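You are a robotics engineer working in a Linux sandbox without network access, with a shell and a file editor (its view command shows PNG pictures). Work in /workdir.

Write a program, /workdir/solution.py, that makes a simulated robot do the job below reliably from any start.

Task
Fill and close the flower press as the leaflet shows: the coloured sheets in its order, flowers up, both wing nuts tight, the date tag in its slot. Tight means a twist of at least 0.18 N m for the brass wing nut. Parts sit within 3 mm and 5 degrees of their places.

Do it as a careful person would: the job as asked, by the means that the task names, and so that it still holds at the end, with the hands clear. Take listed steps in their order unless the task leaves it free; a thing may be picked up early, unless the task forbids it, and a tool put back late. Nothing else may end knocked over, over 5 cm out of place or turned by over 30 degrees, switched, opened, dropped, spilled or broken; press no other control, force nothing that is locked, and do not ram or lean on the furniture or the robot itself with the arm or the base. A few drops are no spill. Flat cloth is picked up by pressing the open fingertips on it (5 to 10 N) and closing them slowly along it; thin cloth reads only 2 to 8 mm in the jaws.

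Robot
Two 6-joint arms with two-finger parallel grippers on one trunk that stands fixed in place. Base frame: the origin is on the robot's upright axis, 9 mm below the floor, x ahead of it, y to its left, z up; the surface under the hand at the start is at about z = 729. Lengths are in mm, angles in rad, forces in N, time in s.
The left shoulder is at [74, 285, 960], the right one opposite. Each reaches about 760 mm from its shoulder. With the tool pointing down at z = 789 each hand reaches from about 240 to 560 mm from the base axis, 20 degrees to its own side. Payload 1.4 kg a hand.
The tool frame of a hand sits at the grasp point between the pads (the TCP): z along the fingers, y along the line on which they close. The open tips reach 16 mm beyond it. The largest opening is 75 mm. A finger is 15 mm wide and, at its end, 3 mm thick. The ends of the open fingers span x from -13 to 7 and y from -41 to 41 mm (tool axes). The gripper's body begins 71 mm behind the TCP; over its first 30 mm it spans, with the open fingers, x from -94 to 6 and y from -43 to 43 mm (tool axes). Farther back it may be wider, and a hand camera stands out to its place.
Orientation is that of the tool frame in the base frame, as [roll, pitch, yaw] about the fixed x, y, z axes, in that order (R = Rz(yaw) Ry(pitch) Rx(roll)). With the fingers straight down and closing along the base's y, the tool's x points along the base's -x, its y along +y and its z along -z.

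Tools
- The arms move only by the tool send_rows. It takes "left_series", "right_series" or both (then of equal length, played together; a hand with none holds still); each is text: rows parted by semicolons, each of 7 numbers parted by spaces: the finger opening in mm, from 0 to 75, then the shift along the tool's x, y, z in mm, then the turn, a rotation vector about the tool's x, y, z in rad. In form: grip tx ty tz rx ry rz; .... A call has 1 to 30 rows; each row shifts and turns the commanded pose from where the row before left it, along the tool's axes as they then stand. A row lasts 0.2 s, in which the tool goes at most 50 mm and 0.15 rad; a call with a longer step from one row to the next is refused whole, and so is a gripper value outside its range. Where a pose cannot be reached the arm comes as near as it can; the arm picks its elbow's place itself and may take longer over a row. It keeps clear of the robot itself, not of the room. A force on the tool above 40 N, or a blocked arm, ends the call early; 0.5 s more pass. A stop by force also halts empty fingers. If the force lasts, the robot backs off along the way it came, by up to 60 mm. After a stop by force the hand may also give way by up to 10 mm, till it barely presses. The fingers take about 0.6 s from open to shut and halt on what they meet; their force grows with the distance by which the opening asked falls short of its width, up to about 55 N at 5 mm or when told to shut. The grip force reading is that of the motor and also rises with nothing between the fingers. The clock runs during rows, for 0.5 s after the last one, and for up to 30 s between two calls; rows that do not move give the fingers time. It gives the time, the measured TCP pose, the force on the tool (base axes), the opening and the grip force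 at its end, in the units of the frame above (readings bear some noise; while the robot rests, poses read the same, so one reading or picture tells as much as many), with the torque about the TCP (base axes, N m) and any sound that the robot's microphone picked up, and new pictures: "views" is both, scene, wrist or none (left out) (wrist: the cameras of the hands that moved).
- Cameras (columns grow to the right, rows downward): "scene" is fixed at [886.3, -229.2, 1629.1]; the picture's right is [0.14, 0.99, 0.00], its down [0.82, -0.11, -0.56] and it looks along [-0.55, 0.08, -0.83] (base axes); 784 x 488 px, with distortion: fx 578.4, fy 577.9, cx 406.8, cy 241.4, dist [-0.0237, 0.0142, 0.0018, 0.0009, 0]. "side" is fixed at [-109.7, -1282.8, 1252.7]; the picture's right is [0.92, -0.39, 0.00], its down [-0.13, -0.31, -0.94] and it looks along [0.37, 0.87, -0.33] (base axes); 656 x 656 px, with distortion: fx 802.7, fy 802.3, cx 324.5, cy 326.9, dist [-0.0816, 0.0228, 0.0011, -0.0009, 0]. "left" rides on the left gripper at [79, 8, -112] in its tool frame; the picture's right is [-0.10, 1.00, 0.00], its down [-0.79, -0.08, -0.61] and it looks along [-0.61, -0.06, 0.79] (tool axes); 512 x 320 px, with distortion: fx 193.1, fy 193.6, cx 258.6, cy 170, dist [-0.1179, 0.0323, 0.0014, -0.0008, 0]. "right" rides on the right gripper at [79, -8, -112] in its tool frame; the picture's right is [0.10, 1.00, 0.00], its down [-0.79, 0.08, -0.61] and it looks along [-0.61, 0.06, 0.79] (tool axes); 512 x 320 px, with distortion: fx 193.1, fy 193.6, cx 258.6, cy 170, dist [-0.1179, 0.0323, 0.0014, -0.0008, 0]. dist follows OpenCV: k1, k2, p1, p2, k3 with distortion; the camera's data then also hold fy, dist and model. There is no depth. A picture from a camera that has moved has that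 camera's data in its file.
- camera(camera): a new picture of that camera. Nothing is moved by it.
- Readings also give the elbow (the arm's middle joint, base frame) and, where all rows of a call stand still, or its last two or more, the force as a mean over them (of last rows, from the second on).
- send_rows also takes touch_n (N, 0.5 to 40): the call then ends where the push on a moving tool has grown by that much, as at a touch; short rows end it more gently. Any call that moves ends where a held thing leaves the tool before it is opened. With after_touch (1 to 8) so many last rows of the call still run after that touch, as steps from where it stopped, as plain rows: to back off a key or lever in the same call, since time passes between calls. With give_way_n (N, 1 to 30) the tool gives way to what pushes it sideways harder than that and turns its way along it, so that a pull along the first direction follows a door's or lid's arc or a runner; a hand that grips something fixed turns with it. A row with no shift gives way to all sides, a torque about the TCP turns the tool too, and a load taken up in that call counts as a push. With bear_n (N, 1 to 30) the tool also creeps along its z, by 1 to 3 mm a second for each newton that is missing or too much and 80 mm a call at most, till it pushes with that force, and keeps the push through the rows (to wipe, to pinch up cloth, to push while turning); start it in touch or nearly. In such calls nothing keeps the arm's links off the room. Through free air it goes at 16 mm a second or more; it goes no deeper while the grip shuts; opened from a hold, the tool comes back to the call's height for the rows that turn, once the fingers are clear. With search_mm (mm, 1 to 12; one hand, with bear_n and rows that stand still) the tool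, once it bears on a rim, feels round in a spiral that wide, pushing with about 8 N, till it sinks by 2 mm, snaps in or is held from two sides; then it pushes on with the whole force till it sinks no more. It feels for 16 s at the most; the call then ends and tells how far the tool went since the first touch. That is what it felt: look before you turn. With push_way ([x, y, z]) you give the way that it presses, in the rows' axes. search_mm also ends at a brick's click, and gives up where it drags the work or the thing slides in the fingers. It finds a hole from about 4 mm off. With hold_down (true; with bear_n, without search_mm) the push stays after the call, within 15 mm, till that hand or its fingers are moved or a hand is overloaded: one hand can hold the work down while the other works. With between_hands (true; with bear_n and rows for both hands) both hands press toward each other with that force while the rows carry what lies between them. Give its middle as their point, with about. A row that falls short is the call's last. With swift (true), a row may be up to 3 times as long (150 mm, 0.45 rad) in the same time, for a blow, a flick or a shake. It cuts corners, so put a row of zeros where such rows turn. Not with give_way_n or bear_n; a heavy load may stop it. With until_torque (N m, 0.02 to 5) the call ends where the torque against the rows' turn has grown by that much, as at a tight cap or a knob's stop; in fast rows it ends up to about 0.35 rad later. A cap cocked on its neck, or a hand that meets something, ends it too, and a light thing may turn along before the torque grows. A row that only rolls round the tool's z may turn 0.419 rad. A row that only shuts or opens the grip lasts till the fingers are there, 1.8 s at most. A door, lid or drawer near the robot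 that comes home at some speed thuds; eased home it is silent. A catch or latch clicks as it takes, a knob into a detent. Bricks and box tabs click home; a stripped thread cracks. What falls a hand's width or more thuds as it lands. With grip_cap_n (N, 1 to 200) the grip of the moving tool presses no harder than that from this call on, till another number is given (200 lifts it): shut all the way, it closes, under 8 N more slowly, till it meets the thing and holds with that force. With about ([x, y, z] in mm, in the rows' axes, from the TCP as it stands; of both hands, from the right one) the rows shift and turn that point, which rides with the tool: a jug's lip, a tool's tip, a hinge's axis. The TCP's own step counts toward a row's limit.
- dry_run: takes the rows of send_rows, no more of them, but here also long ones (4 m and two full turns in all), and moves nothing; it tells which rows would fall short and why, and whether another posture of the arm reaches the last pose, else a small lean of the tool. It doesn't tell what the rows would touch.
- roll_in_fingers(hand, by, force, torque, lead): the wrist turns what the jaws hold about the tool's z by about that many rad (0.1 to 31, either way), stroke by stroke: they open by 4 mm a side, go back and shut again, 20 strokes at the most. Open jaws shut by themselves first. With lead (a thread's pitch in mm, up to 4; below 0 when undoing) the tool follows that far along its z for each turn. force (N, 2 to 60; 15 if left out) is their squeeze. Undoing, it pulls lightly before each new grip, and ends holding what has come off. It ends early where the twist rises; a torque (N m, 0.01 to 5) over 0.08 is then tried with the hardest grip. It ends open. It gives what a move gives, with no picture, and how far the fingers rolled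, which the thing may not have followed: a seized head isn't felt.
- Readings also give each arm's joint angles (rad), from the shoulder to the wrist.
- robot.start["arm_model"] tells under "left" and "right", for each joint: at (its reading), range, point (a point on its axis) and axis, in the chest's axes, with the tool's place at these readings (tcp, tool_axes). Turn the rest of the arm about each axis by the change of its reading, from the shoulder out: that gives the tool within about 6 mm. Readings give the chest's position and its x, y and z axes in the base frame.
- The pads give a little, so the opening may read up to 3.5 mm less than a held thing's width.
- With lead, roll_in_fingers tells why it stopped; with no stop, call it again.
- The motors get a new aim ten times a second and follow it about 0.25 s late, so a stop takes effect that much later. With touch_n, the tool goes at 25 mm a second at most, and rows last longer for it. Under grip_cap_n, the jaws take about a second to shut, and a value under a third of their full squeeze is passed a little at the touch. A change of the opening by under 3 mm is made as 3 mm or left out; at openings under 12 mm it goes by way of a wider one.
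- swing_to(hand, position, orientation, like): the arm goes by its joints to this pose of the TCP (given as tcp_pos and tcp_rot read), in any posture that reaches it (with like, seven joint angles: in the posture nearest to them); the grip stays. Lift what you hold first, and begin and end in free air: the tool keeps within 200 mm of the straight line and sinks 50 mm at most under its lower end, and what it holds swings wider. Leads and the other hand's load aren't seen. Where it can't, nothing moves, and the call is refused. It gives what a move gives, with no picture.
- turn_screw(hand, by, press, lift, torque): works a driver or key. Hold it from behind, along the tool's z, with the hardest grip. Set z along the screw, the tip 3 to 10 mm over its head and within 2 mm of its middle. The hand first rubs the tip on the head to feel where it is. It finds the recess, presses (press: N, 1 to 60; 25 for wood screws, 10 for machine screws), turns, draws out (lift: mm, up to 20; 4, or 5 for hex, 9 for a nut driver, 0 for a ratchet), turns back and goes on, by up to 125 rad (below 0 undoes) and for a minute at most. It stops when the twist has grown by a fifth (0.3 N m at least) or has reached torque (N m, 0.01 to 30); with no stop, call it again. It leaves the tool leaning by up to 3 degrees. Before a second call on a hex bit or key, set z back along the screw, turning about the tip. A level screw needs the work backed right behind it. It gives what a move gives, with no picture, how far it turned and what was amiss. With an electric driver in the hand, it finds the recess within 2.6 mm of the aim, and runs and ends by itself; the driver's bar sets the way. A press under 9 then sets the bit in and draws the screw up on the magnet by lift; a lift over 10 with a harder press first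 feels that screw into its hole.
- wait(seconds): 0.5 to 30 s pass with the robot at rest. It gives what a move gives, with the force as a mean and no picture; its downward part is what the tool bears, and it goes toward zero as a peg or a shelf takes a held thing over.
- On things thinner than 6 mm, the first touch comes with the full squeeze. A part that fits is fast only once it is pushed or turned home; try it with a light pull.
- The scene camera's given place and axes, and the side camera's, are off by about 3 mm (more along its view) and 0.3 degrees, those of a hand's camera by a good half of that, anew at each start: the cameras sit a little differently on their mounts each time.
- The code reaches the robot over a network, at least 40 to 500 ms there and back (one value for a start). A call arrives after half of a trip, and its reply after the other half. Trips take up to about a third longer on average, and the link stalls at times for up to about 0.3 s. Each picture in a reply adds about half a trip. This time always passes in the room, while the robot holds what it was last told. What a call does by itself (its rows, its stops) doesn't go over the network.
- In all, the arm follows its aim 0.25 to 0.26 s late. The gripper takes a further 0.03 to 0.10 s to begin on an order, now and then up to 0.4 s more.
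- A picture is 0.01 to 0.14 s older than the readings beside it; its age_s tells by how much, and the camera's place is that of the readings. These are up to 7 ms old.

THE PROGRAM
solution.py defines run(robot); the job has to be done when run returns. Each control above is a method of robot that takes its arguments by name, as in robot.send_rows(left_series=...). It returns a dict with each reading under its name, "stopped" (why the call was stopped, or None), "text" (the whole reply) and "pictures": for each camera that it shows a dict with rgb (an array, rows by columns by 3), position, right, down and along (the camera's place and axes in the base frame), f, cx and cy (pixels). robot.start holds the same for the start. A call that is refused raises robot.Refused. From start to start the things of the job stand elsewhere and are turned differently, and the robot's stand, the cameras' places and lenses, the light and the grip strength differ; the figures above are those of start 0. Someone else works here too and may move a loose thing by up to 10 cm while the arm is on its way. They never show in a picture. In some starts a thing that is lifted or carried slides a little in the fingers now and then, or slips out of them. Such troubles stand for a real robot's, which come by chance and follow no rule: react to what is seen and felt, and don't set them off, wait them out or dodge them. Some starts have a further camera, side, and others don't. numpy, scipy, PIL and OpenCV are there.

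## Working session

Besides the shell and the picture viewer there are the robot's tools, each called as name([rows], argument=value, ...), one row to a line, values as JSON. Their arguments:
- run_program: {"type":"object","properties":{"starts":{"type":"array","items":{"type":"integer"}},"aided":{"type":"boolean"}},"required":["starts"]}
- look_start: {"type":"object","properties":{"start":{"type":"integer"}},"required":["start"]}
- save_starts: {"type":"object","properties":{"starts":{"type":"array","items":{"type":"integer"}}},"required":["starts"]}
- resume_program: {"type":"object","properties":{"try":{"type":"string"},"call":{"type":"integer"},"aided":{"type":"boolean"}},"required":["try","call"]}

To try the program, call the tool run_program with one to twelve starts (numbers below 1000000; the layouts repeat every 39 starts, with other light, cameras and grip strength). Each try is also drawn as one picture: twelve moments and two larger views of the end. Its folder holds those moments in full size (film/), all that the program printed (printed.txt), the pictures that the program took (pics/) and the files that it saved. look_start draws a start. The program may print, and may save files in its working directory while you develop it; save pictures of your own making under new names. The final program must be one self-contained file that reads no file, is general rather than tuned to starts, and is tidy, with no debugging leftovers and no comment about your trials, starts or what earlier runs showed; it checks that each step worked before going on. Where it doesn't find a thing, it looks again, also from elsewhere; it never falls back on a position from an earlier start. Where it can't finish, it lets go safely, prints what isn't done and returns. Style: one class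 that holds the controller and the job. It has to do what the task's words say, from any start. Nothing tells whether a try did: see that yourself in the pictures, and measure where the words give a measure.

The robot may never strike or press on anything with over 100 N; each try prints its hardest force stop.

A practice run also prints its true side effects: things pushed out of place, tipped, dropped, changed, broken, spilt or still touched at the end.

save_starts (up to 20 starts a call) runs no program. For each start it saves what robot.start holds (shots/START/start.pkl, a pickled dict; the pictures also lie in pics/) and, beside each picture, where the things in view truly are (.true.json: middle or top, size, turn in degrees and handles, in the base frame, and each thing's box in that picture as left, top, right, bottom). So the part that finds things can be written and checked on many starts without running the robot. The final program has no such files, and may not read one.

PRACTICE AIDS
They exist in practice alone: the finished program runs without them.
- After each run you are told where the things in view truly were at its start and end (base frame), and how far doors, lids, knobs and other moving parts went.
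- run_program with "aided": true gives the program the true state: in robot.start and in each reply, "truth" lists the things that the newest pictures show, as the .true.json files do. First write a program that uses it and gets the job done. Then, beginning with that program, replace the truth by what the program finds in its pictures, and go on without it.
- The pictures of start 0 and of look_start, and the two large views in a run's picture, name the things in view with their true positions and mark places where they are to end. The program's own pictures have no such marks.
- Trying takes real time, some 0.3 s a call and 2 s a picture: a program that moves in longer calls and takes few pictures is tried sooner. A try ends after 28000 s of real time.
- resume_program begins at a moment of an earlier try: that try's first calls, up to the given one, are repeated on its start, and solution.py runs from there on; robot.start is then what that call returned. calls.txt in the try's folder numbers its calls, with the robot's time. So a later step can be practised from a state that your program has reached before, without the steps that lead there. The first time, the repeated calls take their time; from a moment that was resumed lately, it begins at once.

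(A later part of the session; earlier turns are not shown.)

```bash
cd /workdir && cat src/c_kit.py src/d_ctrl.py
```

```text
# ---------------------------------------------------------------- shapes of the kit and the hand

RAIL_TOP, BASE_TOP, STUD_TOP, STUD_Y, TABLE = 10.0, 14.0, 74.3, 78.0, -9.0
TABLE_NEAR, TRAY_NEAR, TRAY_FAR = -210.0, -178.0, 201.0
RACK_X, RACK_Y, PEG_X = (-123.0, -33.0, 57.0, 147.0), 245.0, -113.0
THREAD_START, THREAD_PITCH, SLOT_DEPTH = 62.5, 1.0, 9.0
TAG_HOLDER = np.array([(PEG_X - 9, -24, 0), (PEG_X + 9, 24, 9.9)])
SIZES = {"spacer": (52, 180, 4), "sheet": (52, 180, 1.8), "top": (60, 200, 12), "base": (60, 200, BASE_TOP),
         "washer": (22, 22, 3), "nut": (13, 31, 15), "tag": (4, 34, 50)}
PLATES = ("spacer", "sheet", "top")
SHEET_COLOURS = ("yellow", "green", "pink", "blue")


def part_edges(kind, colour):
    z = SIZES[kind][2]
    if kind in ("spacer", "sheet"):
        end = np.array([(26, -90), (26, 90), (3.5, 90), (3.5, 74.5), (-3.5, 74.5), (-3.5, 90), (-26, 90)])
        return np.vstack([level_line(side * end, z + 0.6, colour, z) for side in (1, -1)])
    if kind == "top":
        holes = [level_line(circle(3.4, 10, 0, y)[::-1], z, colour, trim=0) for y in (STUD_Y, -STUD_Y)]
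        return np.vstack(holes + [level_line(rectangle(-30, 30, -100, 100), z, colour, z, trim=7),
                                  level_line(rectangle(-2.6, 2.6, -17.6, 17.6)[::-1], z, colour)])
    if kind == "base":
        return np.vstack([level_line([(30 * s, -66 * s), (30 * s, 66 * s)], z, colour, z) for s in (1, -1)])
    return np.zeros((0, 13))


def part_pieces(kind):
    """A part as the corners of convex bodies."""
    turned = lambda *rings: np.array([(x, y, z) for radius, z in rings for x, y in circle(radius, 24)[1:]])
    upright = lambda shape, half: np.array([(x, y, z) for y, z in shape for x in (-half, half)])
    if kind == "nut":
        wing = np.array([(6, 0.3), (12, 4.4), (15.2, 8.7), (15.1, 12.8), (13.4, 15), (10, 15), (6.9, 11.4), (4.8, 7.2)])
        return [turned((6.05, 0), (5.35, 7.9)), upright(wing, 1), upright(wing * (-1, 1), 1)]
    if kind == "washer":
        return [turned((10.9, 0), (10.9, 3))]
    if kind == "tag":
        return [upright([(side * y, z) for y, z in ((17, 0), (17, 42), (9, 50)) for side in (1, -1)], 2)]
    x, y, z = SIZES[kind]
    return [box_points((-x / 2, -y / 2, 0), (x / 2, y / 2, z), 500)]


def new_part(kind, colour, frame, state="loose"):
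    """A part's origin is the middle of its underside. It is loose, held, placed or lost."""
    half, pieces = np.array(SIZES[kind]) * (0.5, 0.5, 0), part_pieces(kind)
    low, high = -half, half + (0, 0, SIZES[kind][2])
    skin = box_points(low, high, 5) if kind in PLATES else np.vstack(
        [piece * k + piece.mean(0) * (1 - k) for piece in pieces for k in (1, 0.5)])
    return SimpleNamespace(
        kind=kind, colour=colour, name=f"{colour} sheet" if kind == "sheet" else kind, pose=frame, state=state,
        edges=part_edges(kind, colour), pieces=pieces, skin=skin, low=low, high=high, relaid=False, mishaps=0)


def middle_of(part):
    return carry(part.pose, (part.low + part.high) / 2)


def corners_of(part, frame=None):
    return carry(part.pose if frame is None else frame, np.vstack(part.pieces))


def tray_boxes():
    """The table, the tray and what is fixed to it, as the low and high corners of boxes."""
    boxes = [((TABLE_NEAR, -900, -60), (900, 900, TABLE)), ((TRAY_NEAR - 1.5, -360, -20), (TRAY_FAR + 1.5, 360, 0)), TAG_HOLDER]
    halves = [((TRAY_NEAR, 348, 0), (TRAY_FAR, 360, 16)), ((-38.3, 70.5, 0), (38.3, 108.3, 8)),
              ((-118, 50, 0), (-108, 60, 9)), ((-3, STUD_Y - 3, 0), (3, STUD_Y + 3, STUD_TOP))]
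    halves += [((near, y - 4, 0), (far, y + 4, RAIL_TOP))
               for near, far, y in ((57, 198, 50), (-160, 184, RACK_Y - 50), (-160, 184, RACK_Y + 50))]
    return np.sort(np.vstack([boxes, halves, np.multiply(halves, (1, -1, 1))]), axis=1)


def box_distance(points, low, high):
    """The distance of points from a box, below zero inside it."""
    beyond = np.maximum(low - points, points - high)
    return norm(np.maximum(beyond, 0), axis=-1) + np.minimum(beyond.max(-1), 0)


def tray_edges():
    """What is fixed to the tray: its rims, the rails, the cradle of the press, the tag's holder."""
    lines = [level_line(rectangle(-122, -104, -24, 24), 10, "pale", 10),
             level_line([(TRAY_NEAR, 340), (TRAY_NEAR, -340)], 0, "light", 9, step=5),
             level_line([(TRAY_FAR, -340), (TRAY_FAR, 340)], 0, "light", 9, step=5)]
    cradle = np.array([(31, 70.5), (38.3, 70.5), (38.3, 108.3), (-38.3, 108.3), (-38.3, 70.5), (-31, 70.5)])
    for side in (1, -1):
        lines.append(level_line(side * cradle, 8, "pale", 8))
        lines.append(level_line(side * np.array([(-165, 348), (165, 348)]), 16, "pink", 16, step=6))
        lines.append(level_line(side * np.array([(165, 360), (-165, 360)]), 16, "pink", 16, step=6))
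        for near, far, y in ((-160, 184, -RACK_Y), (57, 195, 0), (-160, 184, RACK_Y)):
            y += 50 * side
            lines.append(level_line(rectangle(near, far, y - 4, y + 4), RAIL_TOP, "pale", 10))
    return np.vstack(lines)


FINGER_Z = (15, 8, 0, -10, -20, -30, -40, -50)
FINGER_THICKNESS = (1.9, 3.4, 4.85, 6.45, 9.95, 14.2, 18.3, 22.3)
FINGER_BACK = (-4.2, -10.6, -17.4, -24, -32, -48, -63, -82)
FINGER_FRONT, FINGER_TIP = 8.2, 16.0


def finger_edges(opening):
    """The fingers' outline as their own camera sees it (tool frame)."""
    lines = []
    for side in (1, -1):
        outer = [(FINGER_FRONT, side * (opening / 2 + t), z) for z, t in zip(FINGER_Z, FINGER_THICKNESS)]
        inner = [(x, side * (opening / 2 + 0.14), z) for z, x in zip(FINGER_Z[:4], FINGER_BACK)]
        lines.append(edge_line(outer, "dark", face=(-side, 0, 0), step=2, trim=0))
        if opening > 20:
            lines.append(edge_line(inner, "dark", face=(0, -1, 0), step=4, trim=0))
    return np.vstack(lines)


def finger_points(opening, side):
    """Corners of one finger (tool frame)."""
    rows = zip((FINGER_TIP,) + FINGER_Z[1:] + (-66,), FINGER_THICKNESS + (23,), FINGER_BACK + (-94,))
    return np.array([(x, side * (opening / 2 + y), z) for z, thickness, back in rows
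                     for x in (7.2, back) for y in (0, thickness)])


def box_points(low, high, step):
    axes = [np.linspace(a, b, int(np.ceil((b - a) / step)) + 1) for a, b in zip(low, high)]
    return np.stack(np.meshgrid(*axes, indexing="ij"), -1).reshape(-1, 3)


@lru_cache
def hand_points(opening):
    """Points all over a hand (tool frame), and the room that each of them should have."""
    points = [box_points((-94, -46, -101), (8, 46, -71), 6), box_points((-80, -38, -240), (-5, 38, -101), 20),
              box_points((0, -12, -132), (74, 12, -112), 8), box_points((70, -22, -138), (102, 22, -104), 6)]
    for z in np.r_[FINGER_TIP:0:-2, 0:-66:-5]:
        thickness, back = (np.interp(-z, np.negative(FINGER_Z + (-56,)), sizes)
                           for sizes in (FINGER_THICKNESS + (23,), FINGER_BACK + (-94,)))
        finger = box_points((back, opening / 2, z), (7, opening / 2 + thickness, z), 2.5 if z > 0 else 5)
        points += [finger, finger * (1, -1, 1)]
    points = np.vstack(points)
    return points, 0.3 + 0.05 * (FINGER_TIP - points[:, 2]).clip(0, 130)


def grip_pose(point, yaw, pitch, lean, under):
    """The tool pose whose pads are centred on a point, with their lowest corner so far under it."""
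    pad = np.array([(7, -14), (7, FINGER_TIP), (-3.5, FINGER_TIP), (-17.4, 0)])
    heights = -pad @ (np.sin(pitch), np.cos(pitch))
    first = heights.argmin()
    ends = [[np.interp(heights[first] + under, heights[first::way] + 1e-6 * np.arange(len(pad[first::way])), c)
             for c in pad[first::way].T] for way in (1, -1)]
    x, z = np.mean(ends, 0)
    return hand_down(point, yaw, pitch, lean) @ pose((-x, 0, -z))


def hull_of(view, points):
    return cv2.convexHull(np.clip(project(view, points), -2000, 2000).round().astype(np.int32))


def blank(view, points, margin=3):
    """Marks what a convex body covers as not to be looked at."""
    hull = hull_of(view, points)
    cv2.fillConvexPoly(view.free, hull, 0)
    if margin:
        cv2.polylines(view.free, [hull], True, 0, 2 * margin)


def blank_hand(view, tool, opening, margin=3):
    for side in (1, -1):
        corners = carry(tool, finger_points(opening, side))
        for first in range(0, len(corners) - 4, 4):
            blank(view, corners[first:first + 8], margin)
    blank(view, carry(tool, box_points((-94, -62, -105), (8, 62, -66), 40)), margin)


def bare_tray():
    points = box_points((-170, -340, 0), (195, 340, 0), 7)
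    x, y = points[:, 0], abs(points[:, 1])
    return points[((y > 115) & (y < 148)) | ((x < -48) & (y < 148)) | (x < -160) | (x > 185)]


def balance(view, points=bare_tray(), grey=None):
    """Scales the colours so that the bare tray, where it is seen most steeply, is of the standard
    grey. Returns the colour that it had; the given one stands in if too little tray is in view."""
    pixels = project(view, points[np.argsort(norm(points - view.pose[:3, 3], axis=1))])
    colours = sample(view.smooth, pixels)[sample(view.free, pixels) > 0.99]
    if len(colours) > (25 if grey is None else 250):
        grey = np.median(colours[:max(250, len(colours) // 2)], 0)
    elif grey is None:
        grey = np.median(view.smooth, (0, 1))
    view.smooth = view.smooth * (GREY / np.maximum(grey, 3)).astype(np.float32)
    return grey


def likeness(rgb, colour, least=0.55):
    """How much each pixel is of a colour's hue and at least about as vivid, from 0 to 1."""
    tint = lambda colours: (colours + 1) / (colours.sum(-1, keepdims=True) + 3) - 1 / 3
    seen, wanted = tint(rgb), tint(np.float32(COLOURS[colour]) * GREY)
    vivid = np.maximum(seen @ wanted / (wanted @ wanted), 0)
    off = norm(seen - vivid[..., None] * wanted, axis=-1) / (0.013 + 0.06 * vivid * norm(wanted))
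    return np.exp(-0.5 * off ** 2) * np.clip(4 * (vivid - least), 0, 1)


def brassiness(rgb):
    """Likeness to brass without the halo that it has on a dark ground, and with holes and glints."""
    yellow = rgb @ np.float32((0.45, 0.55, -1))
    rim = np.clip(0.55 * cv2.dilate(yellow, np.ones((5, 5))), 5, 18)
    brass = cv2.dilate(likeness(rgb, "brass"), np.ones((3, 3))) * np.clip((yellow - rim) / 4 + 0.5, 0, 1)
    return np.maximum(brass, cv2.morphologyEx(brass, cv2.MORPH_CLOSE, np.ones((11, 11))) * binary_fill_holes(brass > 0.3))


def plan_of(view, low, high, z, step):
    """The picture as seen from straight above, on the level z: colours, what is in view, places."""
    x, y = np.meshgrid(np.arange(low[0], high[0], step), np.arange(low[1], high[1], step), indexing="ij")
    places = np.stack([x, y, np.full(x.shape, z)], -1)
    pixels = project(view, places)
    return sample(view.smooth, pixels), sample(view.free, pixels) > 0.99, places


def rack_places():
    """Where the kit's flat parts are laid out: (kind, pose)."""
    places = [(kind, x, y) for x in RACK_X for kind, y in (("spacer", RACK_Y), ("sheet", -RACK_Y))]
    return [(kind, flat(x, y, RAIL_TOP)) for kind, x, y in places + [("spacer", 85, 0), ("top", 167, 0)]]


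def colour_on(view, frame, z):
    """How much a plate at this pose looks like wood and like each of the sheets."""
    pixels = project(view, carry(frame, box_points((-20, -70, z), (20, 70, z), 5)))
    colours, free = sample(view.smooth, pixels), sample(view.free, pixels)
    return np.array([(likeness(colours, name) * free).mean() for name in ("wood",) + SHEET_COLOURS])


def name_plates(views):
    """The plates on the racks, with each sheet's colour as the views show it."""
    sheets = [frame for kind, frame in rack_places() if kind == "sheet"]
    votes = np.array([sum(colour_on(view, frame, 3)[1:] for view in views) for frame in sheets])
    order = max(permutations(range(4)), key=lambda order: votes[range(4), order].sum())
    return [new_part("sheet", SHEET_COLOURS[k], frame) for k, frame in zip(order, sheets)] + [
        new_part(kind, "wood", frame) for kind, frame in rack_places() if kind != "sheet"]


def find_tray(picture, level):
    """The tray's pose in the base frame from one fixed camera, and how many edges bear it out."""
    view, step = view_of(picture), 5.0
    colours, free, places = plan_of(view, (-100, -750), (950, 700), level + RAIL_TOP, step)
    middle = free & (abs(places[..., 0] - 450) < 250) & (abs(places[..., 1]) < 400)
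    if middle.sum() < 100:
        return None, 0
    grey = np.median(colours[middle] / (colours[middle].mean(1, keepdims=True) + 1), 0)
    colours = colours * (GREY / grey / np.median(colours[middle])).astype(np.float32)
    tint = norm(colours - colours.mean(2, keepdims=True), axis=2) + 0.3 * colours.mean(2)
    blur = lambda image: cv2.GaussianBlur(image.astype(np.float32), (0, 0), 5)
    tint = np.clip(tint - blur(tint * free) / (blur(free) + 1e-3), -8, 8) * free
    plates = rack_places() + [("base", flat(0, 0, 0))]
    guesses = []
    for yaw in rad(np.arange(-30, 31, 2)):
        pattern = np.zeros((121, 161), np.float32)
        for kind, frame in plates:
            corners = np.array(SIZES[kind]) / 2 * [(1, 1, 0), (1, -1, 0), (-1, -1, 0), (-1, 1, 0)]
            corners = carry(flat(0, 0, 0, yaw) @ frame, corners)[:, 1::-1] / step + (80, 60)
            cv2.fillConvexPoly(pattern, corners.round().astype(np.int32), 1)
        score = cv2.matchTemplate(tint.astype(np.float32), pattern - blur(pattern), cv2.TM_CCORR)
        row, column = np.unravel_index(score.argmax(), score.shape)
        guesses.append((score.max(), flat(*places[row + 60, column + 80, :2], level, yaw)))
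    tray = max(guesses, key=lambda guess: guess[0])[1]
    view.pose = inv(tray) @ view.pose
    balance(view)
    names = ("wood",) + SHEET_COLOURS
    edges = [carry_edges(frame, part_edges(kind, names[colour_on(view, frame, 3).argmax()]))
             for kind, frame in plates]
    fit = fit_edges([(view, np.vstack(edges + [tray_edges()]))], np.zeros(3),
                    (15, 15, 15, 1e-4, 1e-4, 0.05), (6, 6, 4, 2.5, 2, 2))
    return tray @ fit.motion, fit.found * (fit.share > 0.4)


# ---------------------------------------------------------------- the controller and the job

TABLE_HEIGHT = 730.0
SAFE_Z = 118.0
# Where a loose part can be: on or beside the tray, or on the press.
WORK_AREAS = np.array([[(-225, -400, -20), (320, 400, 28)], [(-40, -110, 0), (40, 110, 90)]])
SLIDING = (3, 3, 0.01, 1e-4, 1e-4, 0.1)
WING_TIPS, WINGS_OPEN = (0, 0, 10.7), 44.0
TWO_STEPS = 24  # The cost of a grasp that can't stand a part up at once.
TIGHT_READING = 0.35  # N m; the wrist's own friction makes up to 0.1 of it.
TUCKED = (-0.45, 1.2, 1.48, 1.57, 0.0)
# The beam that carries the arms (from the chest), an arm's foot (from its first joint), and the
# leaflet's leaning board behind the tray.
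BEAM = np.array([(-300, -600, -165), (165, 600, -107)])
ARM_FOOT = np.array([(-90, -90, -70), (90, 90, -56)])
LEAFLET = pose((238, 0, TABLE), (0, 0.45, 0))
# Standard deviations of what a hand's true pose has beyond its reading: the joints' zeros, an offset
# of the tool, an offset of the whole arm, sag with reach, and a rest that changes as the arm moves.
ERROR_SPREAD = np.r_[0.02, 0.02, 0.03, 0.05, 0.05, 0.05, [2] * 3, [0.02] * 3, [6] * 3, [0.01] * 3,
                     [0.01] * 3, [0.9] * 3, [0.006] * 3]
GRIP_FORCE = {"sheet": 5, "spacer": 7, "top": 30, "washer": 20, "nut": 20, "tag": 40}
LEAFLET_ORDER = ("spacer", "pink sheet", "spacer", "yellow sheet", "spacer", "blue sheet", "spacer",
                 "green sheet", "spacer", "top", "washer", "washer", "nut", "nut", "tag")


class FlowerPress:
    """A step that fails raises RuntimeError; it is then planned anew from what the cameras show.
    LookupError ends the job."""

    def __init__(self, robot):
        self.robot, self.reply = robot, robot.start
        self.random = np.random.default_rng(1)
        self.chest = pose(robot.start["chest position"], np.transpose(robot.start["chest axes"]))
        self.fixed_cameras = [name for name in robot.start["pictures"] if name not in HANDS]
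        self.tray = flat(450, 0, TABLE_HEIGHT)  # Until the tray is found, this serves only to park the arms.
        self.fixed, self.boxes = tray_edges(), tray_boxes()
        self.parts, self.stack_top, self.todo = [], BASE_TOP, list(LEAFLET_ORDER)
        self.arms, self.knocks = [self.new_arm(name) for name in HANDS], 0

    def new_arm(self, name):
        start = self.robot.start
        arm = SimpleNamespace(
            name=name, side=1 if name == "left" else -1, linkage=arm_linkage(start["arm_model"][name], self.chest),
            error=np.zeros(len(ERROR_SPREAD)), doubt=np.diag(ERROR_SPREAD ** 2), joints=None,
            lead=np.zeros(6), held=None, hold=None, width=0, origin=None, grey=None, parked=False)
        self.take_readings(arm)
        arm.aim, arm.grip = arm.read, min(arm.opening, 75.0)
        arm.told_mount = arm.mount = inv(arm.read) @ view_of(start["pictures"][name]).pose
        return arm

    # ------------------------------------------------------------ where a hand truly is

    def take_readings(self, arm):
        reading = lambda key: np.array(self.reply[f"{arm.name}_{key}"], float)
        arm.read = pose(reading("tcp_pos"), Rotation.from_euler("xyz", reading("tcp_rot")).as_matrix())
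        arm.opening, arm.force, arm.torque = float(reading("opening")), reading("contact_force"), reading("torque")
        joints = reading("joint angles")[arm.linkage.keep]
        if arm.joints is not None:
            keep = np.ones(len(arm.error))
            keep[-6:] = np.exp(-np.sqrt(norm(joints - arm.joints) / 0.4))
            arm.error = arm.error * keep
            arm.doubt = arm.doubt * np.outer(keep, keep) + np.diag((1 - keep ** 2) * ERROR_SPREAD ** 2)
        arm.joints = joints

    def error_map(self, arm, joints):
        """How each of the arm's error terms shifts and turns the tool (tray axes)."""
        tool, jacobian = forward(arm.linkage, joints)
        whole = np.eye(6)
        whole[:3, 3:] = np.cross(np.eye(3), tool[:3, 3] - self.tray[:3, 3]).T
        reach = norm((tool[:3, 3] - arm.linkage.points[0])[:2]) / 200 - 2
        terms = np.c_[jacobian, np.kron(np.eye(2), tool[:3, :3]), whole, jacobian[:, 1:4] * reach]
        return np.c_[np.kron(np.eye(2), self.tray[:3, :3].T) @ terms, np.eye(6)]

    def where(self, arm):
        return nudge(inv(self.tray) @ arm.read, self.error_map(arm, arm.joints) @ arm.error)

    def reading_for(self, arm, goal):
        """The reading (base frame) at which the tool truly is at the goal."""
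        return self.tray @ nudge(goal, -self.error_map(arm, joints_for(arm.linkage, self.tray @ goal)) @ arm.error)

    def shoulder(self, arm):
        return carry(inv(self.tray), arm.linkage.points[0])

    # ------------------------------------------------------------ where a hand can go

    def margin(self, arm, tool, opening=75):
        """How far (rad) the arm is from its limits at this pose; below zero if it can't get there."""
        def joint_margin(reading):
            joints, (low, high) = joints_for(arm.linkage, reading), arm.linkage.limits.T
            return min((joints - low).min(), (high - joints).min(), (joints[2] - 0.45) / 3)

        if joint_margin(self.tray @ tool) < -0.2:
            return -1.0
        reading = self.reading_for(arm, tool)
        if self.body_room(arm, reading, opening) < 4 or self.body_room(arm, self.tray @ tool, opening) < 0:
            return -1.0
        return joint_margin(reading)

    def body_room(self, arm, tool, opening=75):
        """How far a hand (base frame) is from the robot's beam, its own arm's foot and the other arm."""
        if tool[0, 3] > BEAM[1, 0] + 220:
            return np.inf
        points = carry(tool, hand_points(round(opening))[0])
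        points = points[points[:, 0] < max(BEAM[1, 0] + 60, points[:, 0].min() + 1)]
        room = box_distance(carry(inv(self.chest), points), *BEAM)
        for other in self.arms:
            local = points - other.linkage.points[0]
            column = norm(local[:, :2], axis=1) - (48 if other is arm else 140)
            room = np.minimum.reduce([room, column, box_distance(local, *ARM_FOOT)])
        return room.min()

    def room(self, points, but=None, most=10):
        """The distance from each point to the nearest thing, as far as it matters."""
        room = np.minimum(np.minimum(-carry(inv(LEAFLET), points)[:, 0], 440 - points[:, 1]), most)
        low, high = points.min(0) - most, points.max(0) + most
        for box in self.boxes[(self.boxes[:, 0] < high).all(1) & (self.boxes[:, 1] > low).all(1)]:
            near = points[:, 2] < box[1, 2] + most
            room[near] = np.minimum(room[near], box_distance(points[near], *box))
        for part in self.parts:
            if part is not but and part.state in ("loose", "placed"):
                middle, half = middle_of(part), abs(part.pose[:3, :3]) @ (part.high - part.low) / 2
                if (middle - half < high).all() and (middle + half > low).all():
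                    near = points[:, 2] < middle[2] + half[2] + most
                    room[near] = np.minimum(room[near], box_distance(carry(inv(part.pose), points[near]), part.low, part.high))
        return room

    def clear(self, tool, opening, but=None):
        points, wanted = hand_points(round(opening))
        points = carry(tool, points)
        tips = points[wanted < 1]
        beside = np.vstack([tips + (x, y, 0) for x, y in product((-1.2, 1.2), repeat=2)])
        return self.room(beside, but).min() > 0.2 and (self.room(points, but) > wanted).all()

    def way_out(self, arm, tool, opening):
        """Stations from this pose up to where the hand is over everything, or None. The way bends
        toward the shoulder where reach is short, and away from it under the robot's beam."""
        level = SAFE_Z + (30 if arm.held and arm.held.kind == "tag" else 0)
        inward = self.shoulder(arm)[:2] - tool[:2, 3]
        if carry(self.tray, tool[:3, 3])[0] < BEAM[1, 0] + 190:
            bends = [(x, 0) for x in (0, 20, 40, 60, 90, 120)]
        else:
            bends = [d * inward / norm(inward) for d in (0, 15, 30, 50)]
        lifted = at_height(tool, max(tool[2, 3], min(tool[2, 3] + 20, 65)))
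        for bend in bends:
            top = at_height(nudge(tool, bend), max(level, tool[2, 3]))
            stations = [nudge(lifted, np.multiply(bend, 0.1)), at_height(top, max(lifted[2, 3], 65)), top]
            between = at_height(top, (stations[1][2, 3] + top[2, 3]) / 2)
            if all(self.margin(arm, station, opening) > 0.01 for station in (top, between, stations[1])):
                return stations
        return None

    # ------------------------------------------------------------ motion

    def send(self, arm, aims, grip=None, **options):
        """Plays a row for each aim (base frame). Returns why it stopped or fell short, or None."""
        grips = np.broadcast_to(np.clip(arm.grip if grip is None else grip, 0, 75), len(aims))
        steps = [(aim, opening) for start, end, opening in zip([arm.aim] + aims, aims, grips)
                 for aim in self.line(start, end, 245, 0.74)]
        for first in range(0, len(steps), 30):
            rows, aim = [], arm.aim
            for goal, opening in steps[first:first + 30]:
                step, aim = inv(aim) @ goal, goal
                rows.append(" ".join(f"{v:.5f}" for v in (opening, *step[:3, 3], *turn_of(step))))
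            self.reply = self.robot.send_rows(**{f"{arm.name}_series": "; ".join(rows)}, **options)
            self.take_readings(arm)
            arm.aim, arm.grip = aim, float(opening)
            stopped = self.reply["stopped"] or ("out of reach" in self.reply["text"] and "out of reach")
            if stopped:
                arm.aim, arm.lead = arm.read, np.zeros(6)
                if arm.held and "left the tool" in stopped:
                    self.part_with(arm)
                self.knocks += not options and ("force" in stopped or "blocked" in stopped)
                if self.knocks == 4:
                    self.knocks += 1
                    raise LookupError("something unseen keeps stopping the arms")
                return stopped
        return None

    def part_with(self, arm):
        part, arm.held = arm.held, None
        part.pose, part.state = self.where(arm) @ arm.hold, "lost"

    def go(self, arm, aims, grip=None, **options):
        stopped = self.send(arm, aims, grip, **options)
        if stopped:
            raise RuntimeError(f"the {arm.name} arm didn't finish a move ({stopped})")

    @staticmethod
    def line(start, end, speed, turn_speed=0.6):
        step = gap(end, start)
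        count = int(max(norm(step[:3]) / speed, norm(step[3:]) / turn_speed) / 0.2) + 1
        return [nudge(start, step * (k + 1) / count) for k in range(count)]

    def sweep(self, arm, start, end, speed):
        """Aims between two readings, along which the joints turn evenly; the tool doesn't dip and
        keeps off the robot."""
        ends = [joints_for(arm.linkage, reading) for reading in (start, end)]
        way = [forward(arm.linkage, joints)[0] for joints in np.linspace(*ends, 9)]
        longest = max(max(norm(s[:3]) / speed, norm(s[3:]) / 0.7) for s in map(gap, way[1:], way))
        way = [forward(arm.linkage, joints)[0] for joints in np.linspace(*ends, int(40 * longest) + 2)[1:-1]]
        way = [at_height(aim, max(aim[2, 3], min(start[2, 3], end[2, 3]))) for aim in way]
        outward = lambda aim: (nudge(aim, (x, 0)) for x in range(0, 400, 10))
        return [next(out for out in outward(aim) if self.body_room(arm, out) > 10) for aim in way] + [end]

    def rising(self, arm):
        now, aims = self.where(arm), [arm.aim]
        stations = self.way_out(arm, now, arm.opening) or [at_height(now, max(now[2, 3], SAFE_Z))]
        for station, speed in zip(stations, (70, 150, 150)):
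            if norm(gap(station, now)) > 3:
                aims += self.line(aims[-1], nudge(self.reading_for(arm, station), arm.lead), speed)
        return aims[1:] or aims

    def landing(self, arm, goal):
        """Aims that come down on the goal with every joint turning the same way each time, so that
        friction and play leave the hand behind its aim by nearly the same amount: its lead."""
        aim = nudge(self.reading_for(arm, goal), arm.lead)
        aside = nudge(raised(aim, 10), forward(arm.linkage, joints_for(arm.linkage, aim))[1] @ (0.016, 0, 0, 0, 0.02, 0.03))
        return [aside, aside] + [raised(aim, z) for z in (9, 6, 3, 0, 0, 0)]

    def arrive(self, arm, aims, grip, gain):
        self.go(arm, aims, grip)
        view = self.look(arm)
        arm.lead += gain * (gap(arm.aim, arm.read) - arm.lead)
        return view

    def land(self, arm, goal, gain=0.5):
        """Comes down on a goal nearby and looks."""
        aims = self.landing(arm, goal)
        return self.arrive(arm, self.line(arm.aim, aims[0], 80)[:-1] + aims, None, gain)

    def travel(self, arm, goal, grip=None):
        """Goes up, over everything on the tray and down to the goal, and looks."""
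        for other in self.arms:
            if other is not arm:
                self.park(other)
        aims, speed = self.rising(arm), 150 if arm.held else 220
        grips, opening = [arm.grip] * len(aims), arm.opening if grip is None else grip
        stations = self.way_out(arm, goal, opening) or [at_height(goal, max(goal[2, 3], SAFE_Z))] * 3
        middle, top = (nudge(self.reading_for(arm, station), arm.lead) for station in stations[1:])
        level = arm.held and arm.held.kind in PLATES and norm(gap(top, aims[-1])[3:]) < 1
        aims += self.line(aims[-1], top, speed) if level else self.sweep(arm, aims[-1], top, speed)
        down = self.landing(arm, goal)
        aims += self.line(top, middle, 130) + self.line(middle, down[0], 130) + down[1:]
        grips += [arm.grip if grip is None else grip] * (len(aims) - len(grips))
        arm.parked = False
        return self.arrive(arm, aims, grips, 1.0)

    def shift(self, arm, step, speed=25, **options):
        """Moves the aim by a step in the tray's axes."""
        now = self.where(arm)
        end = nudge(arm.aim, gap(self.reading_for(arm, nudge(now, step)), self.reading_for(arm, now)))
        self.go(arm, self.line(arm.aim, end, speed) + [end] * 3, **options)

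    def set_grip(self, arm, opening, force=200):
        """Opens or shuts the fingers and waits till they rest."""
        self.go(arm, [arm.aim] * (1 if opening else 3), opening, grip_cap_n=force)
        for _ in range(6):
            before = arm.opening
            if abs(before - opening) < 2 or (not opening and self.reply[f"{arm.name}_grasp_force"] > min(0.8 * force, 30)):
                break
            self.go(arm, [arm.aim] * 2)
            if abs(arm.opening - before) < 0.4:
                break

    def park(self, arm):
        """Draws the arm up over its shoulder, where it is clear of the table and of the other arm."""
        if not arm.parked:
            aims = self.rising(arm)
            tucked = lambda heading: forward(arm.linkage, np.r_[heading, TUCKED])[0]
            aims += self.sweep(arm, aims[-1], tucked(joints_for(arm.linkage, aims[-1])[0]), 235)
            x, y, _ = carry(self.tray, (TRAY_NEAR, 330 * arm.side, 0)) - arm.linkage.points[0]
            self.go(arm, aims + self.sweep(arm, aims[-1], tucked(np.arctan2(y, x) * arm.linkage.axes[0, 2]), 235))
            arm.parked = True
```

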